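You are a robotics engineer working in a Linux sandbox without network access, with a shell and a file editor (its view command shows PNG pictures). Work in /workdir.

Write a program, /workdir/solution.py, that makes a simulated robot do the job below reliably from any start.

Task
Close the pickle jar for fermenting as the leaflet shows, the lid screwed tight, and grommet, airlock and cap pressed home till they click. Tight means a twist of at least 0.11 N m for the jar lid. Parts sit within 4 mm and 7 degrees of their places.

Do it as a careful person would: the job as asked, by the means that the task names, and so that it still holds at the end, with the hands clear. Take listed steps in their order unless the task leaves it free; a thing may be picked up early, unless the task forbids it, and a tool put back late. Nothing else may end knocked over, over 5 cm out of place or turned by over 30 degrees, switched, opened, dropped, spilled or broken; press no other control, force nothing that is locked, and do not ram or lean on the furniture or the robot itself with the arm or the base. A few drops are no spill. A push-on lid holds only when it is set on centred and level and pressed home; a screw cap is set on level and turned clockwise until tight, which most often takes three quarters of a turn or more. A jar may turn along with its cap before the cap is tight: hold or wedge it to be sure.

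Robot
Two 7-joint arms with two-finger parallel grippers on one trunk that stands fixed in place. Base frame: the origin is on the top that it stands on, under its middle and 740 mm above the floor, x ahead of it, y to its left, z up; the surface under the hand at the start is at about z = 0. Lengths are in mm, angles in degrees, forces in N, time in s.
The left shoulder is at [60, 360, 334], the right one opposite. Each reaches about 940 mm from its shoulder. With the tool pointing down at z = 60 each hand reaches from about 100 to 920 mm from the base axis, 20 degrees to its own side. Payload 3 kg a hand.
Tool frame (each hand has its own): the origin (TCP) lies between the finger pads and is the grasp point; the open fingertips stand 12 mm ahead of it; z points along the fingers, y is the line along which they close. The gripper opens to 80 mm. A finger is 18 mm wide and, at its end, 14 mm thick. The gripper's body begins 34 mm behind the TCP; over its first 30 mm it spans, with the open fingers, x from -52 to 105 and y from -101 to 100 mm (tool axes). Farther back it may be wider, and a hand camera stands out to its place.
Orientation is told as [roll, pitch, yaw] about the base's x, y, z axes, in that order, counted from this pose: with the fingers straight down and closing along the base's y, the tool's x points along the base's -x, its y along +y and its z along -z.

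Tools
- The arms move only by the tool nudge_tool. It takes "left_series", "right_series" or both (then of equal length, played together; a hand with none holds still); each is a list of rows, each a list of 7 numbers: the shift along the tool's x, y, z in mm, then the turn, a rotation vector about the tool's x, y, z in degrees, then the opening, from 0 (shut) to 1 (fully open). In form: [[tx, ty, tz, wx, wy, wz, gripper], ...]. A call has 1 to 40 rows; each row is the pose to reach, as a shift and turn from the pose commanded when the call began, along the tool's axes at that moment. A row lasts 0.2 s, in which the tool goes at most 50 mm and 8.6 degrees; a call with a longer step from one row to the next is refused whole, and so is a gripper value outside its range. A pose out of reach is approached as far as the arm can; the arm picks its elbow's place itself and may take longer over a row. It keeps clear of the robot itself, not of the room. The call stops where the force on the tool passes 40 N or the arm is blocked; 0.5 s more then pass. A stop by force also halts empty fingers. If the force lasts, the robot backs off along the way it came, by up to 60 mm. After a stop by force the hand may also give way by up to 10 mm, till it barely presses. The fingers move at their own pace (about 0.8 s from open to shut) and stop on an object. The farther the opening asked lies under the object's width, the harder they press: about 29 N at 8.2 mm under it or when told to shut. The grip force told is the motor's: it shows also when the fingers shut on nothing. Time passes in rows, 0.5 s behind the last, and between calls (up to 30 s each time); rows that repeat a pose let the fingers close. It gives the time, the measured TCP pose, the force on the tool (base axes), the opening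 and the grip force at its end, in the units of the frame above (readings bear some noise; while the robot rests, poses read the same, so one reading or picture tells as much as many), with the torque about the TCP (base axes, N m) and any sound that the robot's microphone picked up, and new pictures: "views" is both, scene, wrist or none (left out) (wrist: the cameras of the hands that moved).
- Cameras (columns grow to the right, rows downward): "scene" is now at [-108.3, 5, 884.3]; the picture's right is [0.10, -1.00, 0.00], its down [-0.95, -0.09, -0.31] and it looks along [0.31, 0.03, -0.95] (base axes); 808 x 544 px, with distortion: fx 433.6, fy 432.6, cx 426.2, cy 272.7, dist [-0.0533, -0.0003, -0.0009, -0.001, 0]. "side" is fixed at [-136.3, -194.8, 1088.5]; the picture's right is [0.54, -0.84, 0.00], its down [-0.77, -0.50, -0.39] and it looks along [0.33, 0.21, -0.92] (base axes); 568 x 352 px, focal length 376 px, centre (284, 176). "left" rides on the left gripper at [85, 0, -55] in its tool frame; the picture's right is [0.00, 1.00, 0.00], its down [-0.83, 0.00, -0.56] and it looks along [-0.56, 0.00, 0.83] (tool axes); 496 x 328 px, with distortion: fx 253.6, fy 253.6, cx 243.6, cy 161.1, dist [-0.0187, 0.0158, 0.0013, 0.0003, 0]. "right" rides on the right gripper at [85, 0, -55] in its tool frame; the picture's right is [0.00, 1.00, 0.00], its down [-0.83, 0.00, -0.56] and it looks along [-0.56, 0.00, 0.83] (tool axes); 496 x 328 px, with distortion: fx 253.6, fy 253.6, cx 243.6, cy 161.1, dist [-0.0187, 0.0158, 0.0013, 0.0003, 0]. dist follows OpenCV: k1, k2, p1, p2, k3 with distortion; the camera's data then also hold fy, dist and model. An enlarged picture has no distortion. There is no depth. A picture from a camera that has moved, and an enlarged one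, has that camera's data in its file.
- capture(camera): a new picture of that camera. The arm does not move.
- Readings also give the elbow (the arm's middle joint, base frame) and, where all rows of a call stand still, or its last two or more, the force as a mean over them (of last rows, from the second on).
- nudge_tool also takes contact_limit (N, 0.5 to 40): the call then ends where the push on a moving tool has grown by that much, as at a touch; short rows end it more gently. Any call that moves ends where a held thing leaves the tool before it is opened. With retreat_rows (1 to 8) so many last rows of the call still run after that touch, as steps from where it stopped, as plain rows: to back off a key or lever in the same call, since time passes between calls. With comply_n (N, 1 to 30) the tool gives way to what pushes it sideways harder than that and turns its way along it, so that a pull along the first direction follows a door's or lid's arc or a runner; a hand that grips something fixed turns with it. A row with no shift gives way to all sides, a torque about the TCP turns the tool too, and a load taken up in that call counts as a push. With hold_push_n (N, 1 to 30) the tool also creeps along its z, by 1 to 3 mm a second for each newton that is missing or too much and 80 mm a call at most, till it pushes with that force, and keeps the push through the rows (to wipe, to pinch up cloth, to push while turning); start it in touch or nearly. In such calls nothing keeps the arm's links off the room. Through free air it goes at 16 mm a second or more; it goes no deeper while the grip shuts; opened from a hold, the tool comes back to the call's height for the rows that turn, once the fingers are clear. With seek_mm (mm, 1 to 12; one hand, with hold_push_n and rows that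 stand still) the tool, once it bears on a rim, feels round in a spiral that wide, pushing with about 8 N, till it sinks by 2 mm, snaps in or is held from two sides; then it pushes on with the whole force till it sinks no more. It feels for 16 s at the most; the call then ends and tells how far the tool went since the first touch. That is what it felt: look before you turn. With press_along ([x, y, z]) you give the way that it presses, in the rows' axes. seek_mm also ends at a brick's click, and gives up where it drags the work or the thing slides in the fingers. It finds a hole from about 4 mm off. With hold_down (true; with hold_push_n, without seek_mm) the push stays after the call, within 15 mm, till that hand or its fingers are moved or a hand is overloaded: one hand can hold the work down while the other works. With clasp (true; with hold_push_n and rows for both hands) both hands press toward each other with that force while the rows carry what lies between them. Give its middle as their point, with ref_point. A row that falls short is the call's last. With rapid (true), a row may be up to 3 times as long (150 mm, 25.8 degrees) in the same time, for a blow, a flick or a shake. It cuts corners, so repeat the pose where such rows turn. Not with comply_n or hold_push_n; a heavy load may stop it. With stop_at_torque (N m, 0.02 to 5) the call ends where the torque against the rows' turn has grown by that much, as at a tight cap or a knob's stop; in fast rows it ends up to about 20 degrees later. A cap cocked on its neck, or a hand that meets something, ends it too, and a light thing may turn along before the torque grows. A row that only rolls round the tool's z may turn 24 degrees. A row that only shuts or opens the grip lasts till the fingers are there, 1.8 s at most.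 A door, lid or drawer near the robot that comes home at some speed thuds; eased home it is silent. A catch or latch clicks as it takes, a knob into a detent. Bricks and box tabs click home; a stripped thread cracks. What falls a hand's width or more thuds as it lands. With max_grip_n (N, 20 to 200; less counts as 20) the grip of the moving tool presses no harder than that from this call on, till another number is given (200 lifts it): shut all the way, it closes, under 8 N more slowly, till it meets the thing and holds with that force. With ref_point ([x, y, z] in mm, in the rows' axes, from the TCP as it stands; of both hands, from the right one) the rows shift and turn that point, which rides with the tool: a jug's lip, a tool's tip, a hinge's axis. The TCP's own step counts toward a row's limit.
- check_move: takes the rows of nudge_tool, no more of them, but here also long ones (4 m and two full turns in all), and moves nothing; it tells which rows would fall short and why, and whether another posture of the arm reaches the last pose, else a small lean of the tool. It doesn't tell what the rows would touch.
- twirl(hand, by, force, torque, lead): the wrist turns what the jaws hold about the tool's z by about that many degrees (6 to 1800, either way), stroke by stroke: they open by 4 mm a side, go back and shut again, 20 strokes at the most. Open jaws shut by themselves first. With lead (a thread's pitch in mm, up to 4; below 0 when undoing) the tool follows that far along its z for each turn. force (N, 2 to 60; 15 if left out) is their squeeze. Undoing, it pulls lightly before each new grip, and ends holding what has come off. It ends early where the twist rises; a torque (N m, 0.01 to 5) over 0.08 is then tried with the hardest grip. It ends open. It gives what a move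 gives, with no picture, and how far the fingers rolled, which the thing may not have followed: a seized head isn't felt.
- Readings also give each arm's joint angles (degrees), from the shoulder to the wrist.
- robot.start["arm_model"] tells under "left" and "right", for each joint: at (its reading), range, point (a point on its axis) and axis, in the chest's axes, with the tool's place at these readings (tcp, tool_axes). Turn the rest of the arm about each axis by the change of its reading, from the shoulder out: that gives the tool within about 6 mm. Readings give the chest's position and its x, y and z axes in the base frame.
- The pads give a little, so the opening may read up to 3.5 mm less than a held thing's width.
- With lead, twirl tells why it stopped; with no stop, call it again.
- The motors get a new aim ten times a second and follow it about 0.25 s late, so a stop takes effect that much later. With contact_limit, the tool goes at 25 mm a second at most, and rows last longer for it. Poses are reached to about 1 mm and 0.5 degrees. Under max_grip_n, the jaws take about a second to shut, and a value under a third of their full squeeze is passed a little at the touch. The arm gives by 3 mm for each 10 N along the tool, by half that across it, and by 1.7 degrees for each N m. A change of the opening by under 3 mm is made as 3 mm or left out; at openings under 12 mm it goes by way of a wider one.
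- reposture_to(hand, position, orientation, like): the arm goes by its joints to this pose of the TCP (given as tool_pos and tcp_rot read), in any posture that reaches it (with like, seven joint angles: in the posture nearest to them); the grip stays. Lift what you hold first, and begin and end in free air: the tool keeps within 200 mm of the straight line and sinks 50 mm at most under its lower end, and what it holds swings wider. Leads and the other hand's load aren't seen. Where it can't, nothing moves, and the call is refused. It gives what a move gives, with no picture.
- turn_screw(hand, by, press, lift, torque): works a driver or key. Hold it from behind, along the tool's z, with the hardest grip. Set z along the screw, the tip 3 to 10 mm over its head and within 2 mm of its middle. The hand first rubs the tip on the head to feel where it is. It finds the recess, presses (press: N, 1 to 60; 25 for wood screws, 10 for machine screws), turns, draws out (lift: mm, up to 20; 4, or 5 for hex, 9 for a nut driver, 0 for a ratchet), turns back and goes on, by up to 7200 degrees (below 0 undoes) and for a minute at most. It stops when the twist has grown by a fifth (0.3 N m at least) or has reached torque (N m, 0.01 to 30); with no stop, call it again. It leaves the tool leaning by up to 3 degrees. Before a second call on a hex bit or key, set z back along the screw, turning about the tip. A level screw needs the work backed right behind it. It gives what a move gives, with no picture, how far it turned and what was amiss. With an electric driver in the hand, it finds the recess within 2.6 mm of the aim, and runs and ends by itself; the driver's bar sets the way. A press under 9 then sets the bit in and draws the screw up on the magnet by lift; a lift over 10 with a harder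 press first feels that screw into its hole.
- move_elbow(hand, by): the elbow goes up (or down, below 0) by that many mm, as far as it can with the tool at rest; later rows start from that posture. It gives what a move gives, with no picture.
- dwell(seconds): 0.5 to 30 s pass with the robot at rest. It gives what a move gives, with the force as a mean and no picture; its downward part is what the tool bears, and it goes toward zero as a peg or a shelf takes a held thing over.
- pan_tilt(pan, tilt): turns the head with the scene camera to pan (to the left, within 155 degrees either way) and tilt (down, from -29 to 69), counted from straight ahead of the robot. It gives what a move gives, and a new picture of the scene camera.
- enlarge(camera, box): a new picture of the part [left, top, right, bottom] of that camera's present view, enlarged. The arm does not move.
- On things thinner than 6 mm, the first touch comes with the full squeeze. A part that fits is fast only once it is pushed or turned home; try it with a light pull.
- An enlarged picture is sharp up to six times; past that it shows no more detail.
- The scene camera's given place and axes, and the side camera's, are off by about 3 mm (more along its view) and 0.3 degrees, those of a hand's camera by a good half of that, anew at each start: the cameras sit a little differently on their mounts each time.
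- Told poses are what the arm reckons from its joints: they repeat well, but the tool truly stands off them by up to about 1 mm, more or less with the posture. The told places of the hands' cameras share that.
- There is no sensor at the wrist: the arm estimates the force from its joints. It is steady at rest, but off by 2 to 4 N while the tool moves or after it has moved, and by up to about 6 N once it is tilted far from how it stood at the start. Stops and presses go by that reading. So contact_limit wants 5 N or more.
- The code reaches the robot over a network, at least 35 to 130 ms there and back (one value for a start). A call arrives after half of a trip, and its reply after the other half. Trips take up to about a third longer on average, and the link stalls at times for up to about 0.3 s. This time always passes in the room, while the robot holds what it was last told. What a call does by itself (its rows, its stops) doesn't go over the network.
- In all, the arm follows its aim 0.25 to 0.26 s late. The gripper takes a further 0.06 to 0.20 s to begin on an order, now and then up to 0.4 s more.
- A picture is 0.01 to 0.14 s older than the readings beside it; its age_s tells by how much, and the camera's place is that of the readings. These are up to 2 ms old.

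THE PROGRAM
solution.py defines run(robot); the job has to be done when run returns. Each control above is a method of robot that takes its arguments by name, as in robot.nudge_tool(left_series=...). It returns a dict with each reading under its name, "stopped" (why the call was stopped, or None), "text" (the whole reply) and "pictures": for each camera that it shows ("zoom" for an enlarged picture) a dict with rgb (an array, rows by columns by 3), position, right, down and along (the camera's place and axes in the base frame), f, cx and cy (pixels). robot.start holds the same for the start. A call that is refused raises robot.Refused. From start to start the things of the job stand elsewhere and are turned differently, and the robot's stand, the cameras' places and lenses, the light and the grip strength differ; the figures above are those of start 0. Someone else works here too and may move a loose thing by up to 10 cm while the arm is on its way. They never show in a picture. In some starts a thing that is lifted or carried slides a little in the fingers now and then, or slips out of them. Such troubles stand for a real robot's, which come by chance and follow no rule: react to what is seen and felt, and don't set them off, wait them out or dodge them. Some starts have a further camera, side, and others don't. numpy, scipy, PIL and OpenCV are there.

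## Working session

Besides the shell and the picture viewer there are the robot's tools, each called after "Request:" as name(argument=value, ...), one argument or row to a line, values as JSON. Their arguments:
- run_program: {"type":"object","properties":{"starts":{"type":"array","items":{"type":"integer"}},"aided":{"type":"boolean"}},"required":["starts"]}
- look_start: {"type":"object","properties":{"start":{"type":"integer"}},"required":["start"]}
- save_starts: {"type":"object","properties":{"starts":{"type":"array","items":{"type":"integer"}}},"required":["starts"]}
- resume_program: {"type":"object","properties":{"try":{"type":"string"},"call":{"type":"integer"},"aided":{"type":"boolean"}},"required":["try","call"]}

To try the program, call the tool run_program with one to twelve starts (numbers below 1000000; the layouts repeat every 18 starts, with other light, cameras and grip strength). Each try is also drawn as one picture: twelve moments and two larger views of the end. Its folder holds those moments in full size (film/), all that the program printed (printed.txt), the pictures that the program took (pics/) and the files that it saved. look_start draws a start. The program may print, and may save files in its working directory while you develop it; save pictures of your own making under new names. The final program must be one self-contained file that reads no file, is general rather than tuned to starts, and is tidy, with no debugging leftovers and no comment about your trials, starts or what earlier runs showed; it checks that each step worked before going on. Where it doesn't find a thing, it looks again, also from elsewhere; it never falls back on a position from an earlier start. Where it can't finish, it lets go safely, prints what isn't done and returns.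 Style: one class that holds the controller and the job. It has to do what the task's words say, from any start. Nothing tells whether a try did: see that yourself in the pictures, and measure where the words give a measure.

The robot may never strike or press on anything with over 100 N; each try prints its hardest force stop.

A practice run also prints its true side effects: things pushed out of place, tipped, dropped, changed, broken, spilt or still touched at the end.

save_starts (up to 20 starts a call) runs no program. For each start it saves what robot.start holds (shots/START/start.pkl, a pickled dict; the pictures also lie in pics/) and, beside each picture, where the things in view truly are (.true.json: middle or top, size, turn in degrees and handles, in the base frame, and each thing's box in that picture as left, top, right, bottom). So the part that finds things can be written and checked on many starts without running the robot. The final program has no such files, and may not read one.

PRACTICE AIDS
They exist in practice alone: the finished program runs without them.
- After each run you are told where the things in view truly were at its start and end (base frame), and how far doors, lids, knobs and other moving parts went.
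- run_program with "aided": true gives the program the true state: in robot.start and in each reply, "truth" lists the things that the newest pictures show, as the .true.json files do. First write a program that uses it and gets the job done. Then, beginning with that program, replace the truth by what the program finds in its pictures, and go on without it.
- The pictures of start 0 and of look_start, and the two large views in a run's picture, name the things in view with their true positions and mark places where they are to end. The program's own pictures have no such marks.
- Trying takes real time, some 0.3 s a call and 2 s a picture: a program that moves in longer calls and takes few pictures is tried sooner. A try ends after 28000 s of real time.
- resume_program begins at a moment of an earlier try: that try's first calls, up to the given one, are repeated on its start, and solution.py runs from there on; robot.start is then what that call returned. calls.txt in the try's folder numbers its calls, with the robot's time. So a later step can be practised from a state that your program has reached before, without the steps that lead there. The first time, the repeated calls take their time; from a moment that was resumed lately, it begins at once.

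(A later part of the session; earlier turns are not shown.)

```bash
cd /workdir; cat src/h_job.py
```

```text
    # ------------------------------------------------------------------ taking and setting down

    def jar_hands(self):
        """The hands that can work straight above the jar."""
        place = self.things["jar"][0] + (self.stack_top() - 12) * UP
        options = [(place, self.rotation(0, 0, yaw), 0, 100 * UP) for yaw in range(-180, 180, 30)]
        return [hand for hand in HANDS if self.plan([hand], options, ignore=["jar"] + self.stack)]

    @staticmethod
    def angle(one, another):
        return np.degrees(np.arccos(np.clip(one @ another, -1, 1)))

    def grasps(self, name, place, axis, tilts, offsets, step):
        """Poses of the tool from which a part can be gripped; those that point at its top cost least."""
        standing, options = self.angle(axis, UP) < 1, []
        for tilt in tilts:
            overhang = 12 * np.cos(np.radians(tilt)) + 9 * np.sin(np.radians(abs(tilt)))
            point = place + (PARTS[name].grasp - 12 + overhang) * UP
            if not standing:
                bulk, point = place + np.outer(TUMBLERS[name], axis)
                point[2] = max(point[2], self.floor(bulk) + 2 + overhang)
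            for yaw in np.degrees(np.arctan2(axis[1], axis[0])) + np.arange(-180, 180, step):
                axes = self.rotation(0, tilt, yaw)
                ahead, cost = self.unit(axes[:, 2] * [1, 1, 0]), self.angle(-axes[:, 2], axis) * (0.1 if standing else 3)
                if abs(axes[:, 1] @ axis) < 0.02:
                    options += [(point - offset * ahead, axes, cost + offset, 35 * (UP - axes[:, 2])) for offset in offsets]
        return options

    def beside(self, name):
        """The things that the hand has to come close to when it takes this part."""
        apart = np.linalg.norm((self.things[name][0] - self.things.get("block", [np.inf])[0])[:2])
        return (name, "block") if apart < self.extent("block")[0] + self.extent(name)[0] else (name,)

    def reach_for(self, name):
        """Brings a hand above a part, as upright as there is room for, and gives its plan."""
        handy = self.jar_hands()
        for least_room in (5, 0):
            for tier in GRASP_TIERS if self.angle(self.things[name][1], UP) < 1 else FALLEN_TIERS:
                for hands in (handy, [hand for hand in HANDS if hand not in handy]):
                    plans = self.plan(hands, self.grasps(name, *self.things[name], *tier), PARTS[name].opening,
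                                      self.beside(name), (name, *self.things[name]))
                    plan = self.approach([plan for plan in plans if plan["room"] > least_room])
                    if plan:
                        return plan
        raise RuntimeError(f"no hand can reach the {name}")

    def hover_over(self, name):
        """Brings the open fingers just above a part that two looks show at rest; gives the hand and where to grip."""
        for _ in range(5):
            plan, expected = self.reach_for(name), self.things[name][0]
            hand, axes = plan["hand"], plan["axes"]
            self.grip(hand, PARTS[name].opening)
            if self.glance(hand):
                continue
            self.descend(hand, plan["hover"], axes)
            if self.glance(hand):
                continue
            found, quality = self.pinpoint(hand, name, 20)
            place = plan["place"] + found - expected
            if quality > FITS:
                self.note(name, found)
                if (self.hand_gap(place[None], axes[None], PARTS[name].opening, self.beside(name))[0] <= 0
                        or not self.reachable(hand, [place + LIFT * UP, place], axes)):
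                    continue
                self.descend(hand, place + LIFT * UP, axes, within=0.8)
                again, quality = self.pinpoint(hand, name, 5)
                if quality > FITS and np.linalg.norm(again - found) < 4:
                    return hand, place + (again - found) / 2, axes
                self.move(hand, plan["hover"], axes)
            if not self.glance(hand) and quality <= FITS:
                break
        raise RuntimeError(f"the {name} does not stand where it was seen")

    def pick_up(self, name):
        hand, place, axes = self.hover_over(name)
        stopped = self.glide(hand, place, axes, pace=5, contact_limit=8)
        if self.pose(hand)[0][2] > place[2] + 3:
            raise self.blocked(hand, stopped)
        self.stray = name if name in TUMBLERS else None
        self.grip(hand, 0, PARTS[name].squeeze)
        foot, axis = self.things.pop(name)
        tool, axes = self.pose(hand)
        self.held = (hand, name, (foot - tool) @ axes * [1, 0, 1], self.unit(axis @ axes * [1, 0, 1]))
        self.check_held()
        self.move(hand, tool + LIFT * UP, axes, pace=8)
        self.measure_held()

    def upright(self, axes, lean=0.0):
        """The tool's axes, turned as little as will set the held part upright, or leaning by so many degrees."""
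        axis = axes @ self.held[3]
        goal = np.cos(np.radians(lean)) * UP + np.sin(np.radians(lean)) * self.unit(axis * [1, 1, 0])
        return Rotation.align_vectors([goal], [axis])[0].as_matrix() @ axes

    def carry_to(self, foot, lift, ignore=(), wrist_spare=0.0, lean=0.0):
        """Carries the held part till its foot is so far above this place; tells whether it got there."""
        hand, name, offset, _ = self.held
        turns = [self.upright(self.rotation(0, 0, yaw), lean) for yaw in range(-180, 180, 15)]
        options = [(foot - axes @ offset, axes, 0, lift * UP) for axes in turns]
        request = ([hand], options, PARTS[name].opening, ignore, (name, foot, UP))
        plan = self.approach(self.plan(*request, wrist_spare) or self.plan(*request))
        if plan and not self.glance(hand):
            self.descend(hand, plan["hover"], plan["axes"])
            return True
        return False

    def bring_foot(self, foot, within, lean=0.0):
        """Sets the held part upright with its foot at this place."""
        hand, name, offset, _ = self.held
        axes = self.upright(self.pose(hand)[1], lean)
        if not self.way_clear(hand, [foot - axes @ offset], axes):
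            raise RuntimeError(f"the {hand} arm has no room to set the {name} upright")
        self.move(hand, foot - axes @ offset, axes, pace=5, within=within, contact_limit=8)

    def lower(self, height, force=6.0):
        """Lowers the held part till its foot is at this height or it touches, and gives the height that it is at."""
        hand = self.held[0]
        place, axes = self.pose(hand)
        self.glide(hand, place + (height - self.held_part()[1][2]) * UP, axes, pace=2, contact_limit=force)
        self.check_held()
        return self.held_part()[1][2]

    def push(self, hand):
        """How hard the hand presses downward."""
        return self.reading[hand + "_force"][2]

    def let_go(self, hand, clear=LIFT):
        """Takes the load off what the hand holds, opens the fingers a little and lifts them clear."""
        place, axes = self.pose(hand)
        if self.push(hand) > 7:
            self.glide(hand, place + ARM_GIVE * (self.push(hand) - 4) * UP, axes, pace=3)
        self.grip(hand, self.reading[hand + "_width"] + (16 if self.held[1] == "grommet" else 10))
        self.held = None
        self.move(hand, place + clear * UP, axes, pace=12)

    def free_spots(self, name):
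        """A few roomy places on the bare table from which a hand that reaches the jar could take the part."""
        ground = self.ground(TABLE_MIDDLE, TABLE_SPANS, 20)
        wood = np.max([self.layer(view, "wood", ground, 0)[..., 2] for view in self.views], axis=0)
        spots = ground[self.average(wood, np.ones((7, 7))) > 0.85]
        room = np.minimum(self.fixed_gap(spots[:, None] + 20 * UP, np.array([90.0]), ()), RAILINGS[1] - 140 - spots[:, 0])
        far = np.linalg.norm(spots - self.things["jar"][0], axis=1) + np.abs(spots[:, 1])
        handy, found = self.jar_hands() or HANDS, []
        for spot in spots[np.argsort(far - 4 * np.minimum(room, 80) + 1e4 * (room < -20))][:min(60, (room >= -20).sum()):4]:
            plans = len(found) < 5 and self.plan(handy, self.grasps(name, spot, UP, *GRASP_TIERS[0]), PARTS[name].opening)
            found += [spot] if plans and plans[0]["room"] > 12 else []
        return found

    def set_down(self):
        """Puts the held part on a free spot: standing if the hand can manage that, else on its side."""
        hand, name = self.held[:2]
        spots = self.free_spots(name)
        for lean in STANDING_LEANS * (name != "airlock") + LYING_LEANS * (name in TUMBLERS):
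            rest = -self.surface(name, 0 * UP, Rotation.from_euler("y", lean, degrees=True).apply(UP))[:, 2].min()
            for spot in spots:
                if self.carry_to(spot + (rest + 2) * UP, 65, lean=lean):
                    self.measure_held(strict=False)
                    self.bring_foot(spot + (rest + 9) * UP, 2, lean)
                    self.lower(rest - 1.5)
                    foot, axis = self.held_part()[1:]
                    self.things[name] = (foot, axis) if lean in LYING_LEANS else (foot * [1, 1, 0], UP)
                    self.let_go(hand, 45)
                    return
        raise RuntimeError(f"there is no free spot for the {name}")

    def held_squarely(self):
        """Whether the held part can go onto the jar as it is gripped."""
        hand, name, offset, axis = self.held
        centred = np.linalg.norm(np.cross(offset, axis)) < (4 if PARTS[name].slant < 10 else 12)
        return centred and self.angle(axis, -UP) < PARTS[name].slant and hand in self.jar_hands()

    def fetch(self, name):
        """Takes a part, and sets it down to take it anew till it can go onto the jar as it is held; gives the hand."""
        for _ in range(4):
            if not self.held:
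                self.pick_up(name)
            if self.held_squarely():
                return self.held[0]
            self.set_down()
            place, axis = self.things[name]
            if name in TUMBLERS and not self.locate(name, place + TUMBLERS[name][0] * axis):
                raise RuntimeError(f"the {name} has not stayed where it was put down")
        raise RuntimeError(f"the {name} cannot be taken the right way up")

    # ------------------------------------------------------------------ mounting

    def stack_top(self):
        return max(self.things[name][0][2] + self.extent(name)[1] for name in ["jar"] + self.stack)

    def seat(self, name):
        return np.r_[self.things[PARTS[name].base][0][:2], PARTS[name].seat]

    def sight(self, hand, name, span):
        """Measures anew where a thing of the jar's stack stands."""
        place, quality = self.pinpoint(hand, name, span)
        if quality < FITS:
            raise RuntimeError(f"the {name} does not stand where it was seen")
        self.note(name, place)

    def line_up(self):
        """Carries the held part to the jar and lines it up, by sight, just above what it goes onto."""
        hand, name = self.held[:2]
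        base, top = PARTS[name].base, self.stack_top()
        # The camera of a slanting hand sees the jar only from lower down.
        hover = top + (55 if self.angle(self.held[3], -UP) < 30 else 28)
        for _ in range(3):
            if self.carry_to(self.seat(name), hover - PARTS[name].seat, ["jar"] + self.stack, 85 * (name == "lid")):
                break
        else:
            raise RuntimeError(f"the {name} cannot be brought to the jar")
        self.measure_held()
        self.sight(hand, self.vessel(), 30)
        for height, within in ((top + 30, 2), (top + 14, 1)):
            self.bring_foot(np.r_[self.seat(name)[:2], height], within)
            self.sight(hand, base, 9 if base == "press" else 4)
        self.measure_held()

    def clicked(self):
        """Whether the part has been heard to snap home, and nothing to pop out since."""
        heard = " ".join(self.sounds)
        return heard.count("snap") > heard.count("pop")

    def press_home(self, hand):
        """Presses down step by step till it clicks or the full push has been held for a moment."""
        for _ in range(16):
            if self.clicked() or self.push(hand) > FULL_PUSH - 2:
                break
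            place, axes = self.pose(hand)
            self.glide(hand, place - np.clip(ARM_GIVE * (FULL_PUSH - self.push(hand)), 1, 2.5) * UP, axes, pace=1)
        if not self.clicked():
            self.call("dwell", seconds=1.0)

    def roll_range(self, hand):
        """How far the tool can roll anticlockwise and clockwise where it is."""
        place, axes = self.pose(hand)
        other = self.joints(self.other(hand))
        reach = []
        for sense in (-1, 1):
            joints, angle = self.joints(hand)[None], 0
            while angle < STROKE:
                turned = axes @ Rotation.from_euler("z", sense * (angle + 10), degrees=True).as_matrix()
                joints, reached = self.follow(hand, joints, place[None], turned[None], 3)
                if not reached[0] or self.clearance(hand, joints, other, ["jar"] + self.stack)[0] < 6:
                    break
                angle += 10
            reach.append(angle)
        return reach

    def twist(self, hand, angle, torque):
        """Turns the gripped lid clockwise while pressing on it; gives how far it turned and whether it resisted."""
        axes = self.pose(hand)[1]
        rolls = np.r_[np.zeros(5), np.linspace(0, angle, int(np.ceil(abs(angle) / 4.3)) + 1)[1:]]
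        stopped = self.play(hand, np.outer(rolls, np.eye(6)[5]), hold_push_n=STROKE_PUSH, stop_at_torque=torque)
        return Rotation.from_matrix(axes.T @ self.pose(hand)[1]).as_rotvec(degrees=True)[2], bool(stopped)

    def grip_lid(self, hand, axes):
        """Grips the lid on the jar by its boss, with the tool rolled so."""
        place = self.things["lid"][0]
        tool = np.r_[place[:2], max(place[2], PARTS["lid"].seat) + PARTS["lid"].grasp + 1.5]
        self.move(hand, tool + 12 * UP, axes, within=0.8)
        self.glide(hand, tool, axes, pace=5, contact_limit=8)
        self.grip(hand, 0)
        self.held = (hand, "lid", (place - self.pose(hand)[0]) @ axes * [0, 0, 1], -UP)
        self.check_held()

    def screw_lid(self, hand):
        """Screws the lid on stroke by stroke, pressing so that the jar stays, till it is down and resists twice."""
        home = self.pose(hand)[1]
        back, ahead = self.roll_range(hand)
        ahead = min(ahead, max(STROKE / 2, STROKE - back))
        back = min(back, STROKE - ahead)
        start = home @ Rotation.from_euler("z", -back, degrees=True).as_matrix()
        angle, resisted, tight = ahead, False, False
        for _ in range(1 + int(1300 / max(back + ahead, 60))):
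            if not self.held:
                self.move(hand, self.pose(hand)[0], home if tight else start)
                self.things["lid"] = (self.pinpoint(hand, "lid", 5, rise=4)[0], UP)
                if tight and self.things["lid"][0][2] < PARTS["lid"].seat + 2.5:
                    return
                self.grip_lid(hand, start)
                angle = back + ahead
            turned, stopped = self.twist(hand, angle, TIGHT_TORQUE * (1.3 if resisted else 1))
            tight, resisted = resisted and stopped and turned < 20, stopped
            self.things["lid"] = (np.r_[self.seat("lid")[:2], self.held_part()[1][2]], UP)
            self.let_go(hand)
        raise RuntimeError("the lid does not get tight")

    def insert(self, name):
        """Lines the held part up and lowers it into its place, feeling round if it lands on the rim."""
        hand, part = self.held[0], PARTS[name]
        self.line_up()
        self.sounds, axes = [], self.pose(hand)[1]
        lowest = part.seat + LID_THREAD * (name == "lid")
        if name == "bell":
            fingertips = self.pose(hand)[0][2] - np.abs(axes[2]) @ [11, 0, 12]
            lowest = self.stack_top() + 4 + self.held_part()[1][2] - fingertips
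        across = np.array([np.cross(axes[:, 1], UP), axes[:, 1] * [1, 1, 0]])
        for shift in FEELING:
            self.bring_foot(np.r_[self.seat(name)[:2], self.stack_top() + 3] + shift @ across, 0.5)
            short = self.lower(lowest - 2) - lowest
            if short < part.leeway:
                return
            self.bring_foot(self.held_part()[1] + 5 * UP, 2)
        raise RuntimeError(f"the {name} stops {short:.0f} mm above its place")

    def over_stack(self, name):
        """Brings a free hand straight above a part on the jar and gives that hand."""
        place = self.seat(name) + max(self.extent(name)[1], self.stack_top() - PARTS[name].seat) * UP
        options = [(place, self.rotation(0, 0, yaw), 0, 55 * UP) for yaw in range(-180, 180, 30)]
        plan = self.approach(self.plan(HANDS, options, ignore=["jar"] + self.stack, wrist_spare=85 * (name == "lid")))
        if not plan:
            raise RuntimeError(f"no hand can reach the {name} on the jar")
        self.grip(plan["hand"], PARTS[name].opening)
        self.descend(plan["hand"], plan["hover"], plan["axes"])
        self.sight(plan["hand"], self.vessel(), 20)
        return plan["hand"]

    def tamp(self, name):
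        """Presses a push fit home from above with the fingertips; gives the hand."""
        hand, leeway = self.over_stack(name), PARTS[name].leeway
        hover, axes = self.pose(hand)
        self.inspect(hand, name, leeway + 2)
        place = self.seat(name) + (self.extent(name)[1] + 12) * UP
        self.grip(hand, 14 * (name == "airlock"))
        self.move(hand, place + (leeway + 5) * UP, axes, pace=8, within=0.8, contact_limit=8)
        self.glide(hand, place - 4 * UP, axes, pace=2, contact_limit=6)
        self.press_home(hand)
        self.move(hand, hover, axes, pace=12)
        self.grip(hand, PARTS[name].opening)
        return hand

    def inspect(self, hand, name, within=6.0):
        """Makes sure, in a close-up, that a part sits in its place."""
        self.things[name] = (self.seat(name), UP)
        place, quality = self.pinpoint(hand, name, 5, rise=within + 1, trust=TRUST)
        if quality < FITS or abs(place[2] - PARTS[name].seat) > within:
            raise RuntimeError(f"the {name} does not sit in its place")

    def put_on(self, name):
        """Takes a part and puts it in its place on the jar; of the lid it keeps hold. Gives the hand."""
        hand = self.fetch(name)
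        self.insert(name)
        # The cap is pressed only once it is let go: in the grip it would lever the airlock out.
        if name in ("grommet", "airlock"):
            self.press_home(hand)
        self.things[name] = (self.seat(name), UP)
        self.stack.append(name)
        if name != "lid":
            self.let_go(hand, 50)
        return hand

    def mount(self, name):
        """Puts a part on the jar unless it is there already, makes it fast and checks that."""
        hand = self.over_stack(name) if name in self.stack else self.put_on(name)
        if name == "lid":
            self.screw_lid(hand)
        if name in PUSH_FITS and not self.clicked():
            hand = self.tamp(name)
        self.inspect(hand, name)
        if name in PUSH_FITS and "snap" not in " ".join(self.sounds):
            if self.attempt < 2:
                raise RuntimeError(f"the {name} has not clicked home")
            print(f"The {name} is pressed into its place, but no click was heard.")

    def back_away(self):
        """Takes both hands up to travel height, with a held part unless it is on the jar."""
        if self.held:
            with suppress(RuntimeError):
                self.check_held()
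        if self.held and self.held[1] in self.stack:
            self.let_go(self.held[0])
        for hand in HANDS:
            if not (self.held and self.held[0] == hand) and self.opening[hand] == 0:
                self.grip(hand, self.reading[hand + "_width"] + 10)
            self.rise(hand)

    def recover(self, name):
        """Backs away after a mishap and looks where things are now."""
        self.back_away()
        if self.held and self.attempt > 2:
            self.set_down()
        if name in TUMBLERS and self.attempt > 1:
            self.stray = name
        self.survey([self.vessel()] + [name] * (name in self.loose()))
        if name == self.stray and not self.held:
            if self.find_stray(name):
                self.stack = self.done.copy()
            elif name not in self.stack:
                raise RuntimeError(f"the {name} was not found again")

    def persevere(self, name):
        """Mounts a part, in several attempts if need be."""
        for attempt in range(ATTEMPTS):
            self.attempt = attempt
            try:
                if attempt:
                    self.recover(name)
                return self.mount(name)
            except (RuntimeError, self.robot.Refused):
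                if attempt == ATTEMPTS - 1:
                    raise

    def retire(self):
        """Lets go of what is still held, on a free spot or else right below the hand, and takes the hands clear."""
        with suppress(RuntimeError, self.robot.Refused):
            self.back_away()
            if self.held:
                self.set_down()
        with suppress(RuntimeError, self.robot.Refused):
            if self.held:
                self.lower(60, force=12)
                self.lower(-2, force=9)
                self.let_go(self.held[0], 45)
        with suppress(RuntimeError, self.robot.Refused):
            self.back_away()

    def run(self):
        """Does the job, or as much of it as it can, and tells what is left."""
        try:
            for hand in HANDS:
                self.calibrate(hand, self.robot.start["pictures"][hand])
            self.survey(SLICES)
            for name in PARTS:
                self.persevere(name)
                self.done.append(name)
            print("The jar is closed: " + ", ".join(self.done) + " are in their places.")
        except (RuntimeError, self.robot.Refused) as trouble:
            print(f"Stopped, because {trouble}. Not done: " + ", ".join(name for name in PARTS if name not in self.done))
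        self.retire()
```

```bash
cd /workdir; cat src/c_kin.py src/e_vision.py src/f_shapes.py
```

```text
    # ------------------------------------------------------------------ arm model

    @staticmethod
    def rotation(roll, pitch, yaw):
        """The tool's axes for an orientation as the robot tells it."""
        return Rotation.from_euler("xyz", [roll, pitch, yaw], degrees=True).as_matrix() @ TOOL_DOWN

    @staticmethod
    def beads(start, end, radius):
        """A capsule as a row of balls, each x, y, z, radius."""
        count = 2 + int(np.linalg.norm(np.subtract(end, start)) / (0.8 * radius))
        return np.c_[np.linspace(start, end, count), np.full(count, radius)]

    def frames(self, joints):
        """The frames of the right arm's base, links and tool for each row of joint angles."""
        angles = np.radians(np.atleast_2d(joints) * JOINT_SIGN + JOINT_ZERO)
        frames = np.tile(np.eye(4), (len(angles), 9, 1, 1))
        frames[:, 0, :3, 3] = self.shoulder
        for i, (offset, length, twist) in enumerate(LINKS):
            c, s = np.cos(angles[:, i]), np.sin(angles[:, i])
            ct, st = np.cos(np.radians(twist)), np.sin(np.radians(twist))
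            link = frames[:, i + 1].copy()
            link[:, :3, 0] = np.c_[c, s * ct, s * st]
            link[:, :3, 1] = np.c_[-s, c * ct, c * st]
            link[:, :3, 2:] = [[0, offset], [-st, -length * st], [ct, length * ct]]
            frames[:, i + 1] = frames[:, i] @ link
        frames[:, 8] = frames[:, 7] @ [[-1, 0, 0, 0], [0, -1, 0, 0], [0, 0, 1, WRIST_TO_TCP], [0, 0, 0, 1]]
        return frames

    def tool_pose(self, hand, joints):
        """The tool's place and axes at these joint angles."""
        tool, flip = self.frames(joints)[0, 8], MIRROR[hand]
        return tool[:3, 3] * flip, tool[:3, :3] * np.outer(flip, flip)

    def follow(self, hand, joints, places, axes, rounds):
        """Brings each posture to its pose by least joint motion, as the robot does, and tells which arrive."""
        flip = MIRROR[hand]
        joints, places, axes = np.array(joints, float), places * flip, axes * np.outer(flip, flip)
        for _ in range(rounds):
            frames = self.frames(joints)
            tool = frames[:, 8]
            hinges = frames[:, 1:8, :3, 2] * JOINT_SIGN[:, None]
            levers = (tool[:, None, :3, 3] - frames[:, 1:8, :3, 3]) / 1000
            jacobian = np.concatenate([np.cross(hinges, levers), hinges], axis=2)
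            turn = Rotation.from_matrix(axes @ tool[:, :3, :3].transpose(0, 2, 1)).as_rotvec()
            error = np.c_[(places - tool[:, :3, 3]) / 1000, turn]
            gram = jacobian.transpose(0, 2, 1) @ jacobian + 1e-5 * np.eye(6)
            step = (jacobian @ np.linalg.solve(gram, error[..., None]))[..., 0]
            joints += np.degrees(step / np.maximum(1, np.abs(step).max(axis=1, keepdims=True) / 0.35))
        return joints, np.linalg.norm(error, axis=1) < 0.004

    def bulk(self, hand, joints):
        """The centres of the balls that stand for the arm, for each row of joint angles."""
        frames = self.frames(joints)[:, self.ball_frame]
        return (np.einsum("nbij,bj->nbi", frames[..., :3, :3], self.balls[:, :3]) + frames[..., :3, 3]) * MIRROR[hand]

    @staticmethod
    def gap(centres, radii, others, other_radii):
        """The least gap between two sets of balls, for each posture."""
        squares = (centres ** 2).sum(-1)[..., None] + (others ** 2).sum(-1)[..., None, :]
        squares = squares - 2 * centres @ np.swapaxes(others, -1, -2)
        return (np.sqrt(np.maximum(squares, 0)) - radii[:, None] - other_radii).min(axis=(1, 2))

    def room_gap(self, centres, radii, ignore=()):
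        """The least gap between balls and the things on the table, for each posture."""
        gaps = np.full(centres.shape[:2], 1000.0)
        for name, (place, axis) in self.things.items():
            if name in ignore:
                continue
            offset = centres - place
            radius, height = self.extent(name)
            along = offset @ axis
            across = np.linalg.norm(offset - along[..., None] * axis, axis=-1) - radius
            beyond = np.abs(along - height / 2) - height / 2
            gaps = np.minimum(gaps, np.hypot(np.maximum(across, 0), np.maximum(beyond, 0)))
        if self.leaflet is not None:
            x, y, heading = self.leaflet
            local = np.abs((centres - [x, y, 0]) @ Rotation.from_euler("z", heading, degrees=True).as_matrix()
                           - [0, 0, LEAFLET[2] / 2])
            local[..., 1] += 0.2 * np.clip(centres[..., 2], 0, LEAFLET[2])
            gaps = np.minimum(gaps, np.linalg.norm(np.maximum(local - np.divide(LEAFLET, 2), 0), axis=-1))
        return (gaps - radii).min(axis=1)

    def fixed_gap(self, centres, radii, ignore):
        """The least gap between balls and all that stands still: the arms' feet, the mast and the things."""
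        feet = np.hypot(centres[..., 0] - self.shoulder[0], np.abs(centres[..., 1]) + self.shoulder[1])
        feet = np.hypot(np.maximum(feet - FOOT_KEEP_OUT[0], 0), np.maximum(centres[..., 2] - FOOT_KEEP_OUT[1], 0))
        return np.min([(feet - radii).min(axis=1) * 2, self.gap(centres, radii, self.mast[:, :3], self.mast[:, 3]),
                       self.room_gap(centres, radii, ignore)], axis=0)

    def link_gap(self, hand, joints):
        """How far each posture keeps the links from the things, the arm off the table and the elbow from straight."""
        centres, radii, frame = self.bulk(hand, joints), self.balls[:, 3], self.ball_frame
        links = (frame >= 3) & (frame < 8)
        gap = self.room_gap(centres[:, links], radii[links])
        return np.min([np.maximum(gap - POSTURE_DOUBT, (gap - 5) / 3), joints[:, 3] - LEAST_BEND,
                       2 * (centres[..., 2] - radii)[:, frame >= 3].min(axis=1) - 6], axis=0)

    def clearance(self, hand, joints, other_joints, ignore=()):
        """How much room each posture leaves: to the joints' ends, the robot itself and the things about."""
        centres, radii, frame = self.bulk(hand, joints), self.balls[:, 3], self.ball_frame
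        other = self.bulk(self.other(hand), other_joints)[0]
        moving, far, near = frame >= 3, frame >= 6, frame <= 2
        padded = radii + np.take(KEEP_OUT, frame)
        between = np.minimum(centres[..., 0] - RAILINGS[0], RAILINGS[1] - centres[..., 0])
        margin = np.minimum(joints - self.joint_range[:, 0], self.joint_range[:, 1] - joints).min(axis=1)
        return np.min([
            4 * margin - 8,
            self.gap(centres[:, moving], radii[moving], other, padded),
            self.gap(centres[:, far], radii[far], centres[:, near], padded[near]),
            self.gap(centres[:, frame == 8], radii[frame == 8], centres[:, frame == 5], radii[frame == 5]) + 15,
            self.fixed_gap(centres[:, moving], radii[moving], ignore),
            self.link_gap(hand, joints),
            (centres[:, moving, 0] - radii[moving]).min(axis=1) - REAR_LIMIT + 20,
            (np.maximum(between, centres[..., 2] - RAILING_HEIGHT) - radii)[:, moving].min(axis=1),
            *(3 * np.abs(joints - dead_end)[:, :4].max(axis=1) - 24 for dead_end in self.dead_ends[hand]),
        ], axis=0)

    def load_gap(self, hand, joints, load, shifts, ignore):
        """How much room a part has, shifted so far from its pose, while the arm carries it in each posture."""
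        name, place, axis = load
        points = self.surface(name, place, axis)[::3] + shifts[:, None]
        radii, arm = np.zeros(points.shape[1]), self.ball_frame <= 4
        return np.min([self.gap(points, radii, self.bulk(hand, joints)[:, arm], self.balls[arm, 3]),
                       self.gap(points, radii, self.mast[:, :3], self.mast[:, 3]),
                       self.room_gap(points, radii, ignore) + 5], axis=0)

    @staticmethod
    def finger_balls(opening):
        return np.array([[x, side * (opening / 2 + 7 + flare), z, 7]
                         for side in (-1, 1) for x in (-3, 3) for z, flare in ((6, 0), (-8, 1), (-22, 8))])

    def hand_gap(self, places, axes, opening, ignore):
        """The room that the hand alone, with its fingers so far open, has at each pose."""
        body, fingers = ((places[:, None] + np.einsum("nij,bj->nbi", axes, balls[:, :3]), balls[:, 3])
                         for balls in (self.balls[self.ball_frame == 8], self.finger_balls(opening)))
        return np.min([self.fixed_gap(*fingers, ignore), self.fixed_gap(*body, set(ignore) - {"block"}),
                       2 * (body[0][..., 2] - body[1]).min(axis=1) - 6], axis=0)

    def postures(self, hand, places, axes):
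        """Several postures for each pose, with the elbow in different places, and the pose that each reaches."""
        swivels = np.arange(-90, 91, 30)
        index = np.repeat(np.arange(len(places)), len(swivels))
        reach = places[index] * MIRROR[hand] - self.shoulder
        bearing = np.degrees(np.arctan2(reach[:, 1], reach[:, 0]))
        yaw = np.degrees(np.arctan2(-axes[index, 0, 1], axes[index, 1, 1])) * MIRROR[hand][1]
        joints = np.tile([0.0, 25, 0, 125, 0, 30, 0], (len(index), 1))
        joints[:, 2] = np.tile(swivels, len(places))
        joints[:, 0], joints[:, 4], joints[:, 6] = bearing - joints[:, 2], -joints[:, 2] / 2, bearing - yaw
        joints, reached = self.follow(hand, joints, places[index], axes[index], 25)
        middle = self.joint_range.mean(axis=1)
        joints = (joints - middle + 180) % 360 - 180 + middle
        reached &= ((joints > self.joint_range[:, 0]) & (joints < self.joint_range[:, 1])).all(axis=1)
        return joints[reached], index[reached]

    def plan(self, hands, options, opening=0.0, ignore=(), load=None, wrist_spare=0.0):
        """Ranks ways of reaching one of the options (place, axes, cost, way out) from travel height.

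        Each plan names the hand, its posture at the top of the approach and how the other arm is parked.
        """
        places, axes, costs, ways_out = (np.array(column) for column in zip(*options))
        # Each further attempt favours other options, so that it sees and takes things from another side.
        costs = costs + np.random.default_rng(self.attempt).uniform(0, 12 * bool(self.attempt), len(costs))
        spare = self.hand_gap(places, axes, opening, ignore)
        usable = np.argsort(costs - np.minimum(spare, AMPLE) + 1e3 * (spare <= 0))[:min(150, (spare > 0).sum())]
        plans = []
        for hand in hands if len(usable) else ():
            joints, index = self.postures(hand, places[usable], axes[usable])
            wrist = np.abs(joints[:, 6] - self.joint_range[6].mean())
            joints, index, wrist = (a[wrist < 160 - wrist_spare] for a in (joints, usable[index], wrist))
            for heading in PARK_HEADINGS if len(index) else ():
                effort = costs[index] + 0.03 * np.abs(joints[:, 4]) + 0.01 * wrist
                effort = effort + (0 if self.parked[self.other(hand)] == heading else 3)
                room = np.minimum(self.clearance(hand, joints, np.array([-heading, *PARKED]), ignore), spare[index])
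                best = np.argsort(effort - np.minimum(room, AMPLE) + 1e3 * (room <= 0))[:min(14, (room > 0).sum())]
                if len(best):
                    plans += self.trace(hand, heading, joints[best], places[index[best]], axes[index[best]],
                                        ways_out[index[best]], room[best], effort[best], ignore, load)
        return sorted(plans, key=lambda plan: -plan["score"])

    def trace(self, hand, heading, joints, places, axes, ways_out, room, effort, ignore, load):
        """Follows each posture from its pose back up to travel height, straight or slanting."""
        slants = np.array([[0, 0, 0], [110, 0, 0], [0, 110, 0], [0, -110, 0], [-80, 0, 0]])
        pick = np.repeat(np.arange(len(joints)), len(slants))
        slants = np.tile(slants, (len(joints), 1))
        joints, places, axes, room = joints[pick], places[pick], axes[pick], room[pick]
        lifts, hovers = places + LIFT * UP, places + ways_out[pick]
        tops = hovers + slants
        tops[:, 2] = np.maximum(hovers[:, 2], TRAVEL_HEIGHT)
        parked = np.array([-heading, *PARKED])
        for stops in np.r_[np.linspace(lifts, hovers, 3), np.linspace(hovers, tops, 9)[1:]]:
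            joints, reached = self.follow(hand, joints, stops, axes, 3)
            room = np.where(reached, np.minimum(room, self.clearance(hand, joints, parked, ignore)), -1)
            if load:
                room = np.minimum(room, self.load_gap(hand, joints, load, stops - places, ignore))
        scores = np.minimum(room, AMPLE) - effort[pick] - 0.02 * np.linalg.norm(slants, axis=1)
        return [dict(hand=hand, park=heading, joints=joints[i], top=tops[i], hover=hovers[i], place=places[i],
                     axes=axes[i], room=room[i], score=scores[i]) for i in np.flatnonzero(room > 0)]

    # ------------------------------------------------------------------ seeing edges

    @staticmethod
    def project(picture, points):
        """The pixels at which points show in a picture, and their depths."""
        local = (points - picture["position"]) @ np.array([picture["right"], picture["down"], picture["along"]]).T
        x, y = np.moveaxis(np.clip(local[..., :2] / np.maximum(local[..., 2:], 1), -1.6, 1.6), -1, 0)
        if "dist" in picture:
            k1, k2, p1, p2, k3 = picture["dist"]
            r2 = x * x + y * y
            gain = 1 + r2 * (k1 + r2 * (k2 + r2 * k3))
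            x, y = (x * gain + 2 * p1 * x * y + p2 * (r2 + 2 * x * x),
                    y * gain + 2 * p2 * x * y + p1 * (r2 + 2 * y * y))
        pixels = np.stack([picture["f"] * x + picture["cx"], picture.get("fy", picture["f"]) * y + picture["cy"]], -1)
        return pixels, local[..., 2]

    @staticmethod
    def sample(image, pixels):
        """The image's values at these pixels; zero outside it."""
        flat = pixels.reshape(-1, 2).astype(np.float32) - PIXEL_MIDDLE
        padded = np.resize(flat, (-(-len(flat) // 1024), 1024, 2))
        values = cv2.remap(image, padded, None, cv2.INTER_LINEAR).reshape(-1, *image.shape[2:])
        return values[:len(flat)].reshape(pixels.shape[:-1] + image.shape[2:])

    @staticmethod
    def edges(picture, blur):
        """The strength and direction of the colour edges, blurred by so many pixels, as a structure tensor."""
        image = cv2.GaussianBlur(picture["rgb"].astype(np.float32), (0, 0), blur)
        grey = image.mean(axis=2, keepdims=True)
        level = cv2.GaussianBlur(grey, (0, 0), 5 * blur)[..., None] + 20
        image = np.dstack([grey, 2 * (image - grey)])
        across, down = (cv2.Sobel(image, cv2.CV_32F, *order) * 0.31 * blur / level for order in ((1, 0), (0, 1)))
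        return np.dstack([(across * across).sum(2), (across * down).sum(2), (down * down).sum(2)])

    def support(self, picture, edges, points, tangents):
        """How clearly, from 0 to 1, the picture shows an edge along the tangent at each point."""
        pixels = self.project(picture, points)[0]
        u, v = np.moveaxis(self.project(picture, points + 0.1 * tangents)[0] - pixels, -1, 0)
        uu, uv, vv = np.moveaxis(self.sample(edges, pixels), -1, 0)
        across = np.maximum((uu * v * v - 2 * uv * u * v + vv * u * u) / (u * u + v * v + 1e-12), 0)
        strength = np.maximum(np.sqrt(across) - 2 * np.sqrt(np.maximum(uu + vv - across, 0)), 0)
        return strength / (strength + FAINT_EDGE)

    @staticmethod
    def lattice(spans, step):
        """All shifts within these spans, one step apart."""
        lines = [np.arange(-(span // step), span // step + 0.5) * step for span in spans]
        return np.stack(np.meshgrid(*lines, indexing="ij"), -1).reshape(-1, len(spans))

    def climb(self, rate, best, step, finest):
        """Climbs from the given values to where the rating is highest, in ever smaller steps."""
        moves = self.lattice(np.ones(len(best)), 1)
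        for _ in range(40):
            ratings = rate(best + step * moves)
            best = best + step * moves[ratings.argmax()]
            if not moves[ratings.argmax()].any():
                step /= 2
                if step < finest:
                    break
        return best, ratings.max()

    def calibrate(self, hand, picture):
        """Finds a hand camera's true place on its gripper from the dark-to-bright edges of the open fingers."""
        place, axes = self.pose(hand)
        half = round(self.reading[hand + "_width"]) / 2
        line = np.vstack([np.linspace(*edge, 16) for edge in FINGER_EDGES])
        dark, bright = (np.vstack([(line + [0, half + aside, 0]) * [1, side, 1] for side in (-1, 1)])
                        for aside in (-0.4, 0.4))
        grey = cv2.GaussianBlur(picture["rgb"].astype(np.float32).mean(axis=2), (0, 0), 0.8)

        def rate(shifts):
            pad, finger = (self.sample(grey, self.project(picture, place + (points - shifts[:, None]) @ axes.T)[0])
                           for points in (dark, bright))
            return np.sqrt(np.maximum(finger - pad, 0)).mean(axis=1)

        shifts = self.lattice((7, 7, 7), 0.5)
        shift = self.climb(rate, shifts[rate(shifts).argmax()], 0.25, 0.03)[0]
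        self.mounts[hand] = {key: np.asarray(picture[key]) @ axes for key in ("right", "down", "along")}
        self.mounts[hand]["position"] = (picture["position"] - place) @ axes + shift

    def mounted(self, hand, picture):
        """A hand camera's picture with its calibrated place and the fingers that show in it."""
        place, axes = self.pose(hand)
        picture = dict(picture, **{key: axes @ vector for key, vector in self.mounts[hand].items()})
        return dict(picture, position=place + picture["position"], hand=(place, axes, self.reading[hand + "_width"]))

    # ------------------------------------------------------------------ fitting shapes

    @staticmethod
    def extent(name):
        """A thing's radius and height."""
        return max(body[0] for body in SHAPES[name][0]), SHAPES[name][0][-1][2]

    @staticmethod
    def unit(vector):
        return vector / np.maximum(np.linalg.norm(vector, axis=-1, keepdims=True), 1e-9)

    @staticmethod
    def surface(name, place, axis, margin=0.0):
        """Points all over a thing's mantle."""
        turn = np.radians(np.arange(0, 360, 18))
        rim = np.c_[np.cos(turn), np.sin(turn)] @ np.linalg.svd(axis[None])[2][1:]
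        return np.vstack([place + height * axis + (radius + margin) * rim
                          for radius, *ends in SHAPES[name][0] for height in np.linspace(*ends, 4)])

    @staticmethod
    def behind(name, place, axis, points, eye):
        """Which of the points a thing hides from the eye."""
        along, rise = (points - place) @ axis, (eye - points) @ axis + 1e-9
        start = points - place - along[..., None] * axis
        drift = eye - points - rise[..., None] * axis
        nearest = -(start * drift).sum(-1) / ((drift * drift).sum(-1) + 1e-9)
        hidden = np.zeros(along.shape, bool)
        for radius, low, high in SHAPES[name][0]:
            enter, leave = np.clip(np.sort([(low + 0.3 - along) / rise, (high - 0.3 - along) / rise], axis=0), 0, 1)
            passing = start + np.clip(nearest, enter, leave)[..., None] * drift
            hidden |= (leave > enter) & (np.linalg.norm(passing, axis=-1) < radius - 0.3)
        return hidden

    def behind_fingers(self, picture, points):
        """Which of the points the fingers hide from their hand's camera."""
        place, axes, width = picture["hand"]
        eye, local = (picture["position"] - place) @ axes, (points - place) @ axes
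        hidden = np.zeros(points.shape[:-1], bool)
        for box in FINGER_BOXES:
            for side in (-1, 1):
                corners = np.add(box, [0, width / 2, 0]) * [1, side, 1]
                enter, leave = np.sort([(corner - local) / (eye - local + 1e-9) for corner in corners], axis=0)
                hidden |= np.maximum(enter.max(-1), 0) < leave.min(-1)
        return hidden

    def outline(self, name, place, axis, picture, others=()):
        """Points on those edges of a thing that the picture can show, and the edges' directions there."""
        eye = picture["position"]
        aside = self.unit(np.cross(axis, eye - place + 1e-6))
        toward = np.cross(aside, axis)
        bodies, marks = SHAPES[name]
        points, tangents = [], []
        for radius, low, high in bodies:
            lean = min(radius / ((eye - place) @ toward), 1)
            heights = np.arange(low + 1.5, high, 3)[:, None]
            for side in (-1, 1) if lean < 0.9 else ():
                points.append(place + heights * axis + radius * (lean * toward + side * np.sqrt(1 - lean ** 2) * aside))
                tangents.append(np.tile(axis, (len(heights), 1)))
        for radius, height in [(radius, end) for radius, *ends in bodies for end in ends] + marks:
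            turn = np.linspace(0, 2 * np.pi, int(30 + radius), endpoint=False)[:, None]
            points.append(place + height * axis + radius * (np.cos(turn) * toward + np.sin(turn) * aside))
            tangents.append(np.cos(turn) * aside - np.sin(turn) * toward)
        opaque = sum(map(len, points[:-len(marks)] if name == "jar" else points))
        points, tangents = np.vstack(points), np.vstack(tangents)
        pixels = self.project(picture, points)[0]
        seen = ((pixels > 3) & (pixels < np.array(picture["rgb"].shape[1::-1]) - 3)).all(axis=1)
        seen[:opaque] &= ~self.behind(name, place, axis, points[:opaque], eye)
        for solid in others:
            seen &= ~self.behind(*solid, points, eye)
        if "hand" in picture:
            seen &= ~self.behind_fingers(picture, points)
        return points[seen], tangents[seen]

    def fit(self, picture, name, place, axis, freedoms, spans, others=(), trust=0.0):
        """Fits a thing's outline to the picture's edges; gives its place, its axis and how well it fits.

        Each freedom is a shift and a turn about the thing's middle, of about a millimetre, searched within its span.
        The given pose is kept unless another fits better by about as much as it is trusted.
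        """
        freedoms, spans = np.array(freedoms, float), np.array(spans, float)
        half = self.extent(name)[1] / 2
        scale = picture["f"] / self.project(picture, place + half * axis)[1]
        step = max(1 / scale, (np.prod(2 * spans) / 2500) ** (1 / len(spans)))
        moves, moved_so_far, quality = self.lattice(spans, step), 0.0, 0.0
        for blur in (max(0.7 * step * scale, 1.2), 2.0, 1.2):
            points, tangents = self.outline(name, place, axis, picture, others)
            if len(points) < 25:
                return place, axis, 0.0
            edges, middle = self.edges(picture, blur), place + half * axis

            def rate(values):
                shifts = values @ freedoms
                turns = Rotation.from_rotvec(shifts[:, 3:]).as_matrix().transpose(0, 2, 1)
                moved = (points - middle) @ turns + middle + shifts[:, None, :3]
                far = ((moved_so_far + values) ** 2).sum(axis=1)
                return self.support(picture, edges, moved, tangents @ turns).mean(axis=1) + trust * 4 / (far + 4)

            best, quality = self.climb(rate, moves[rate(moves).argmax()], 0.5 * blur / scale, 0.1 * blur / scale)
            axis = Rotation.from_rotvec((best @ freedoms)[3:]).apply(axis)
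            place = middle + (best @ freedoms)[:3] - half * axis
            moves, moved_so_far = self.lattice(np.ones(len(spans)) * 2, 1) * 0.5 * blur / scale, moved_so_far + best
        return place, axis, quality - trust * 4 / (moved_so_far @ moved_so_far + 4)
```

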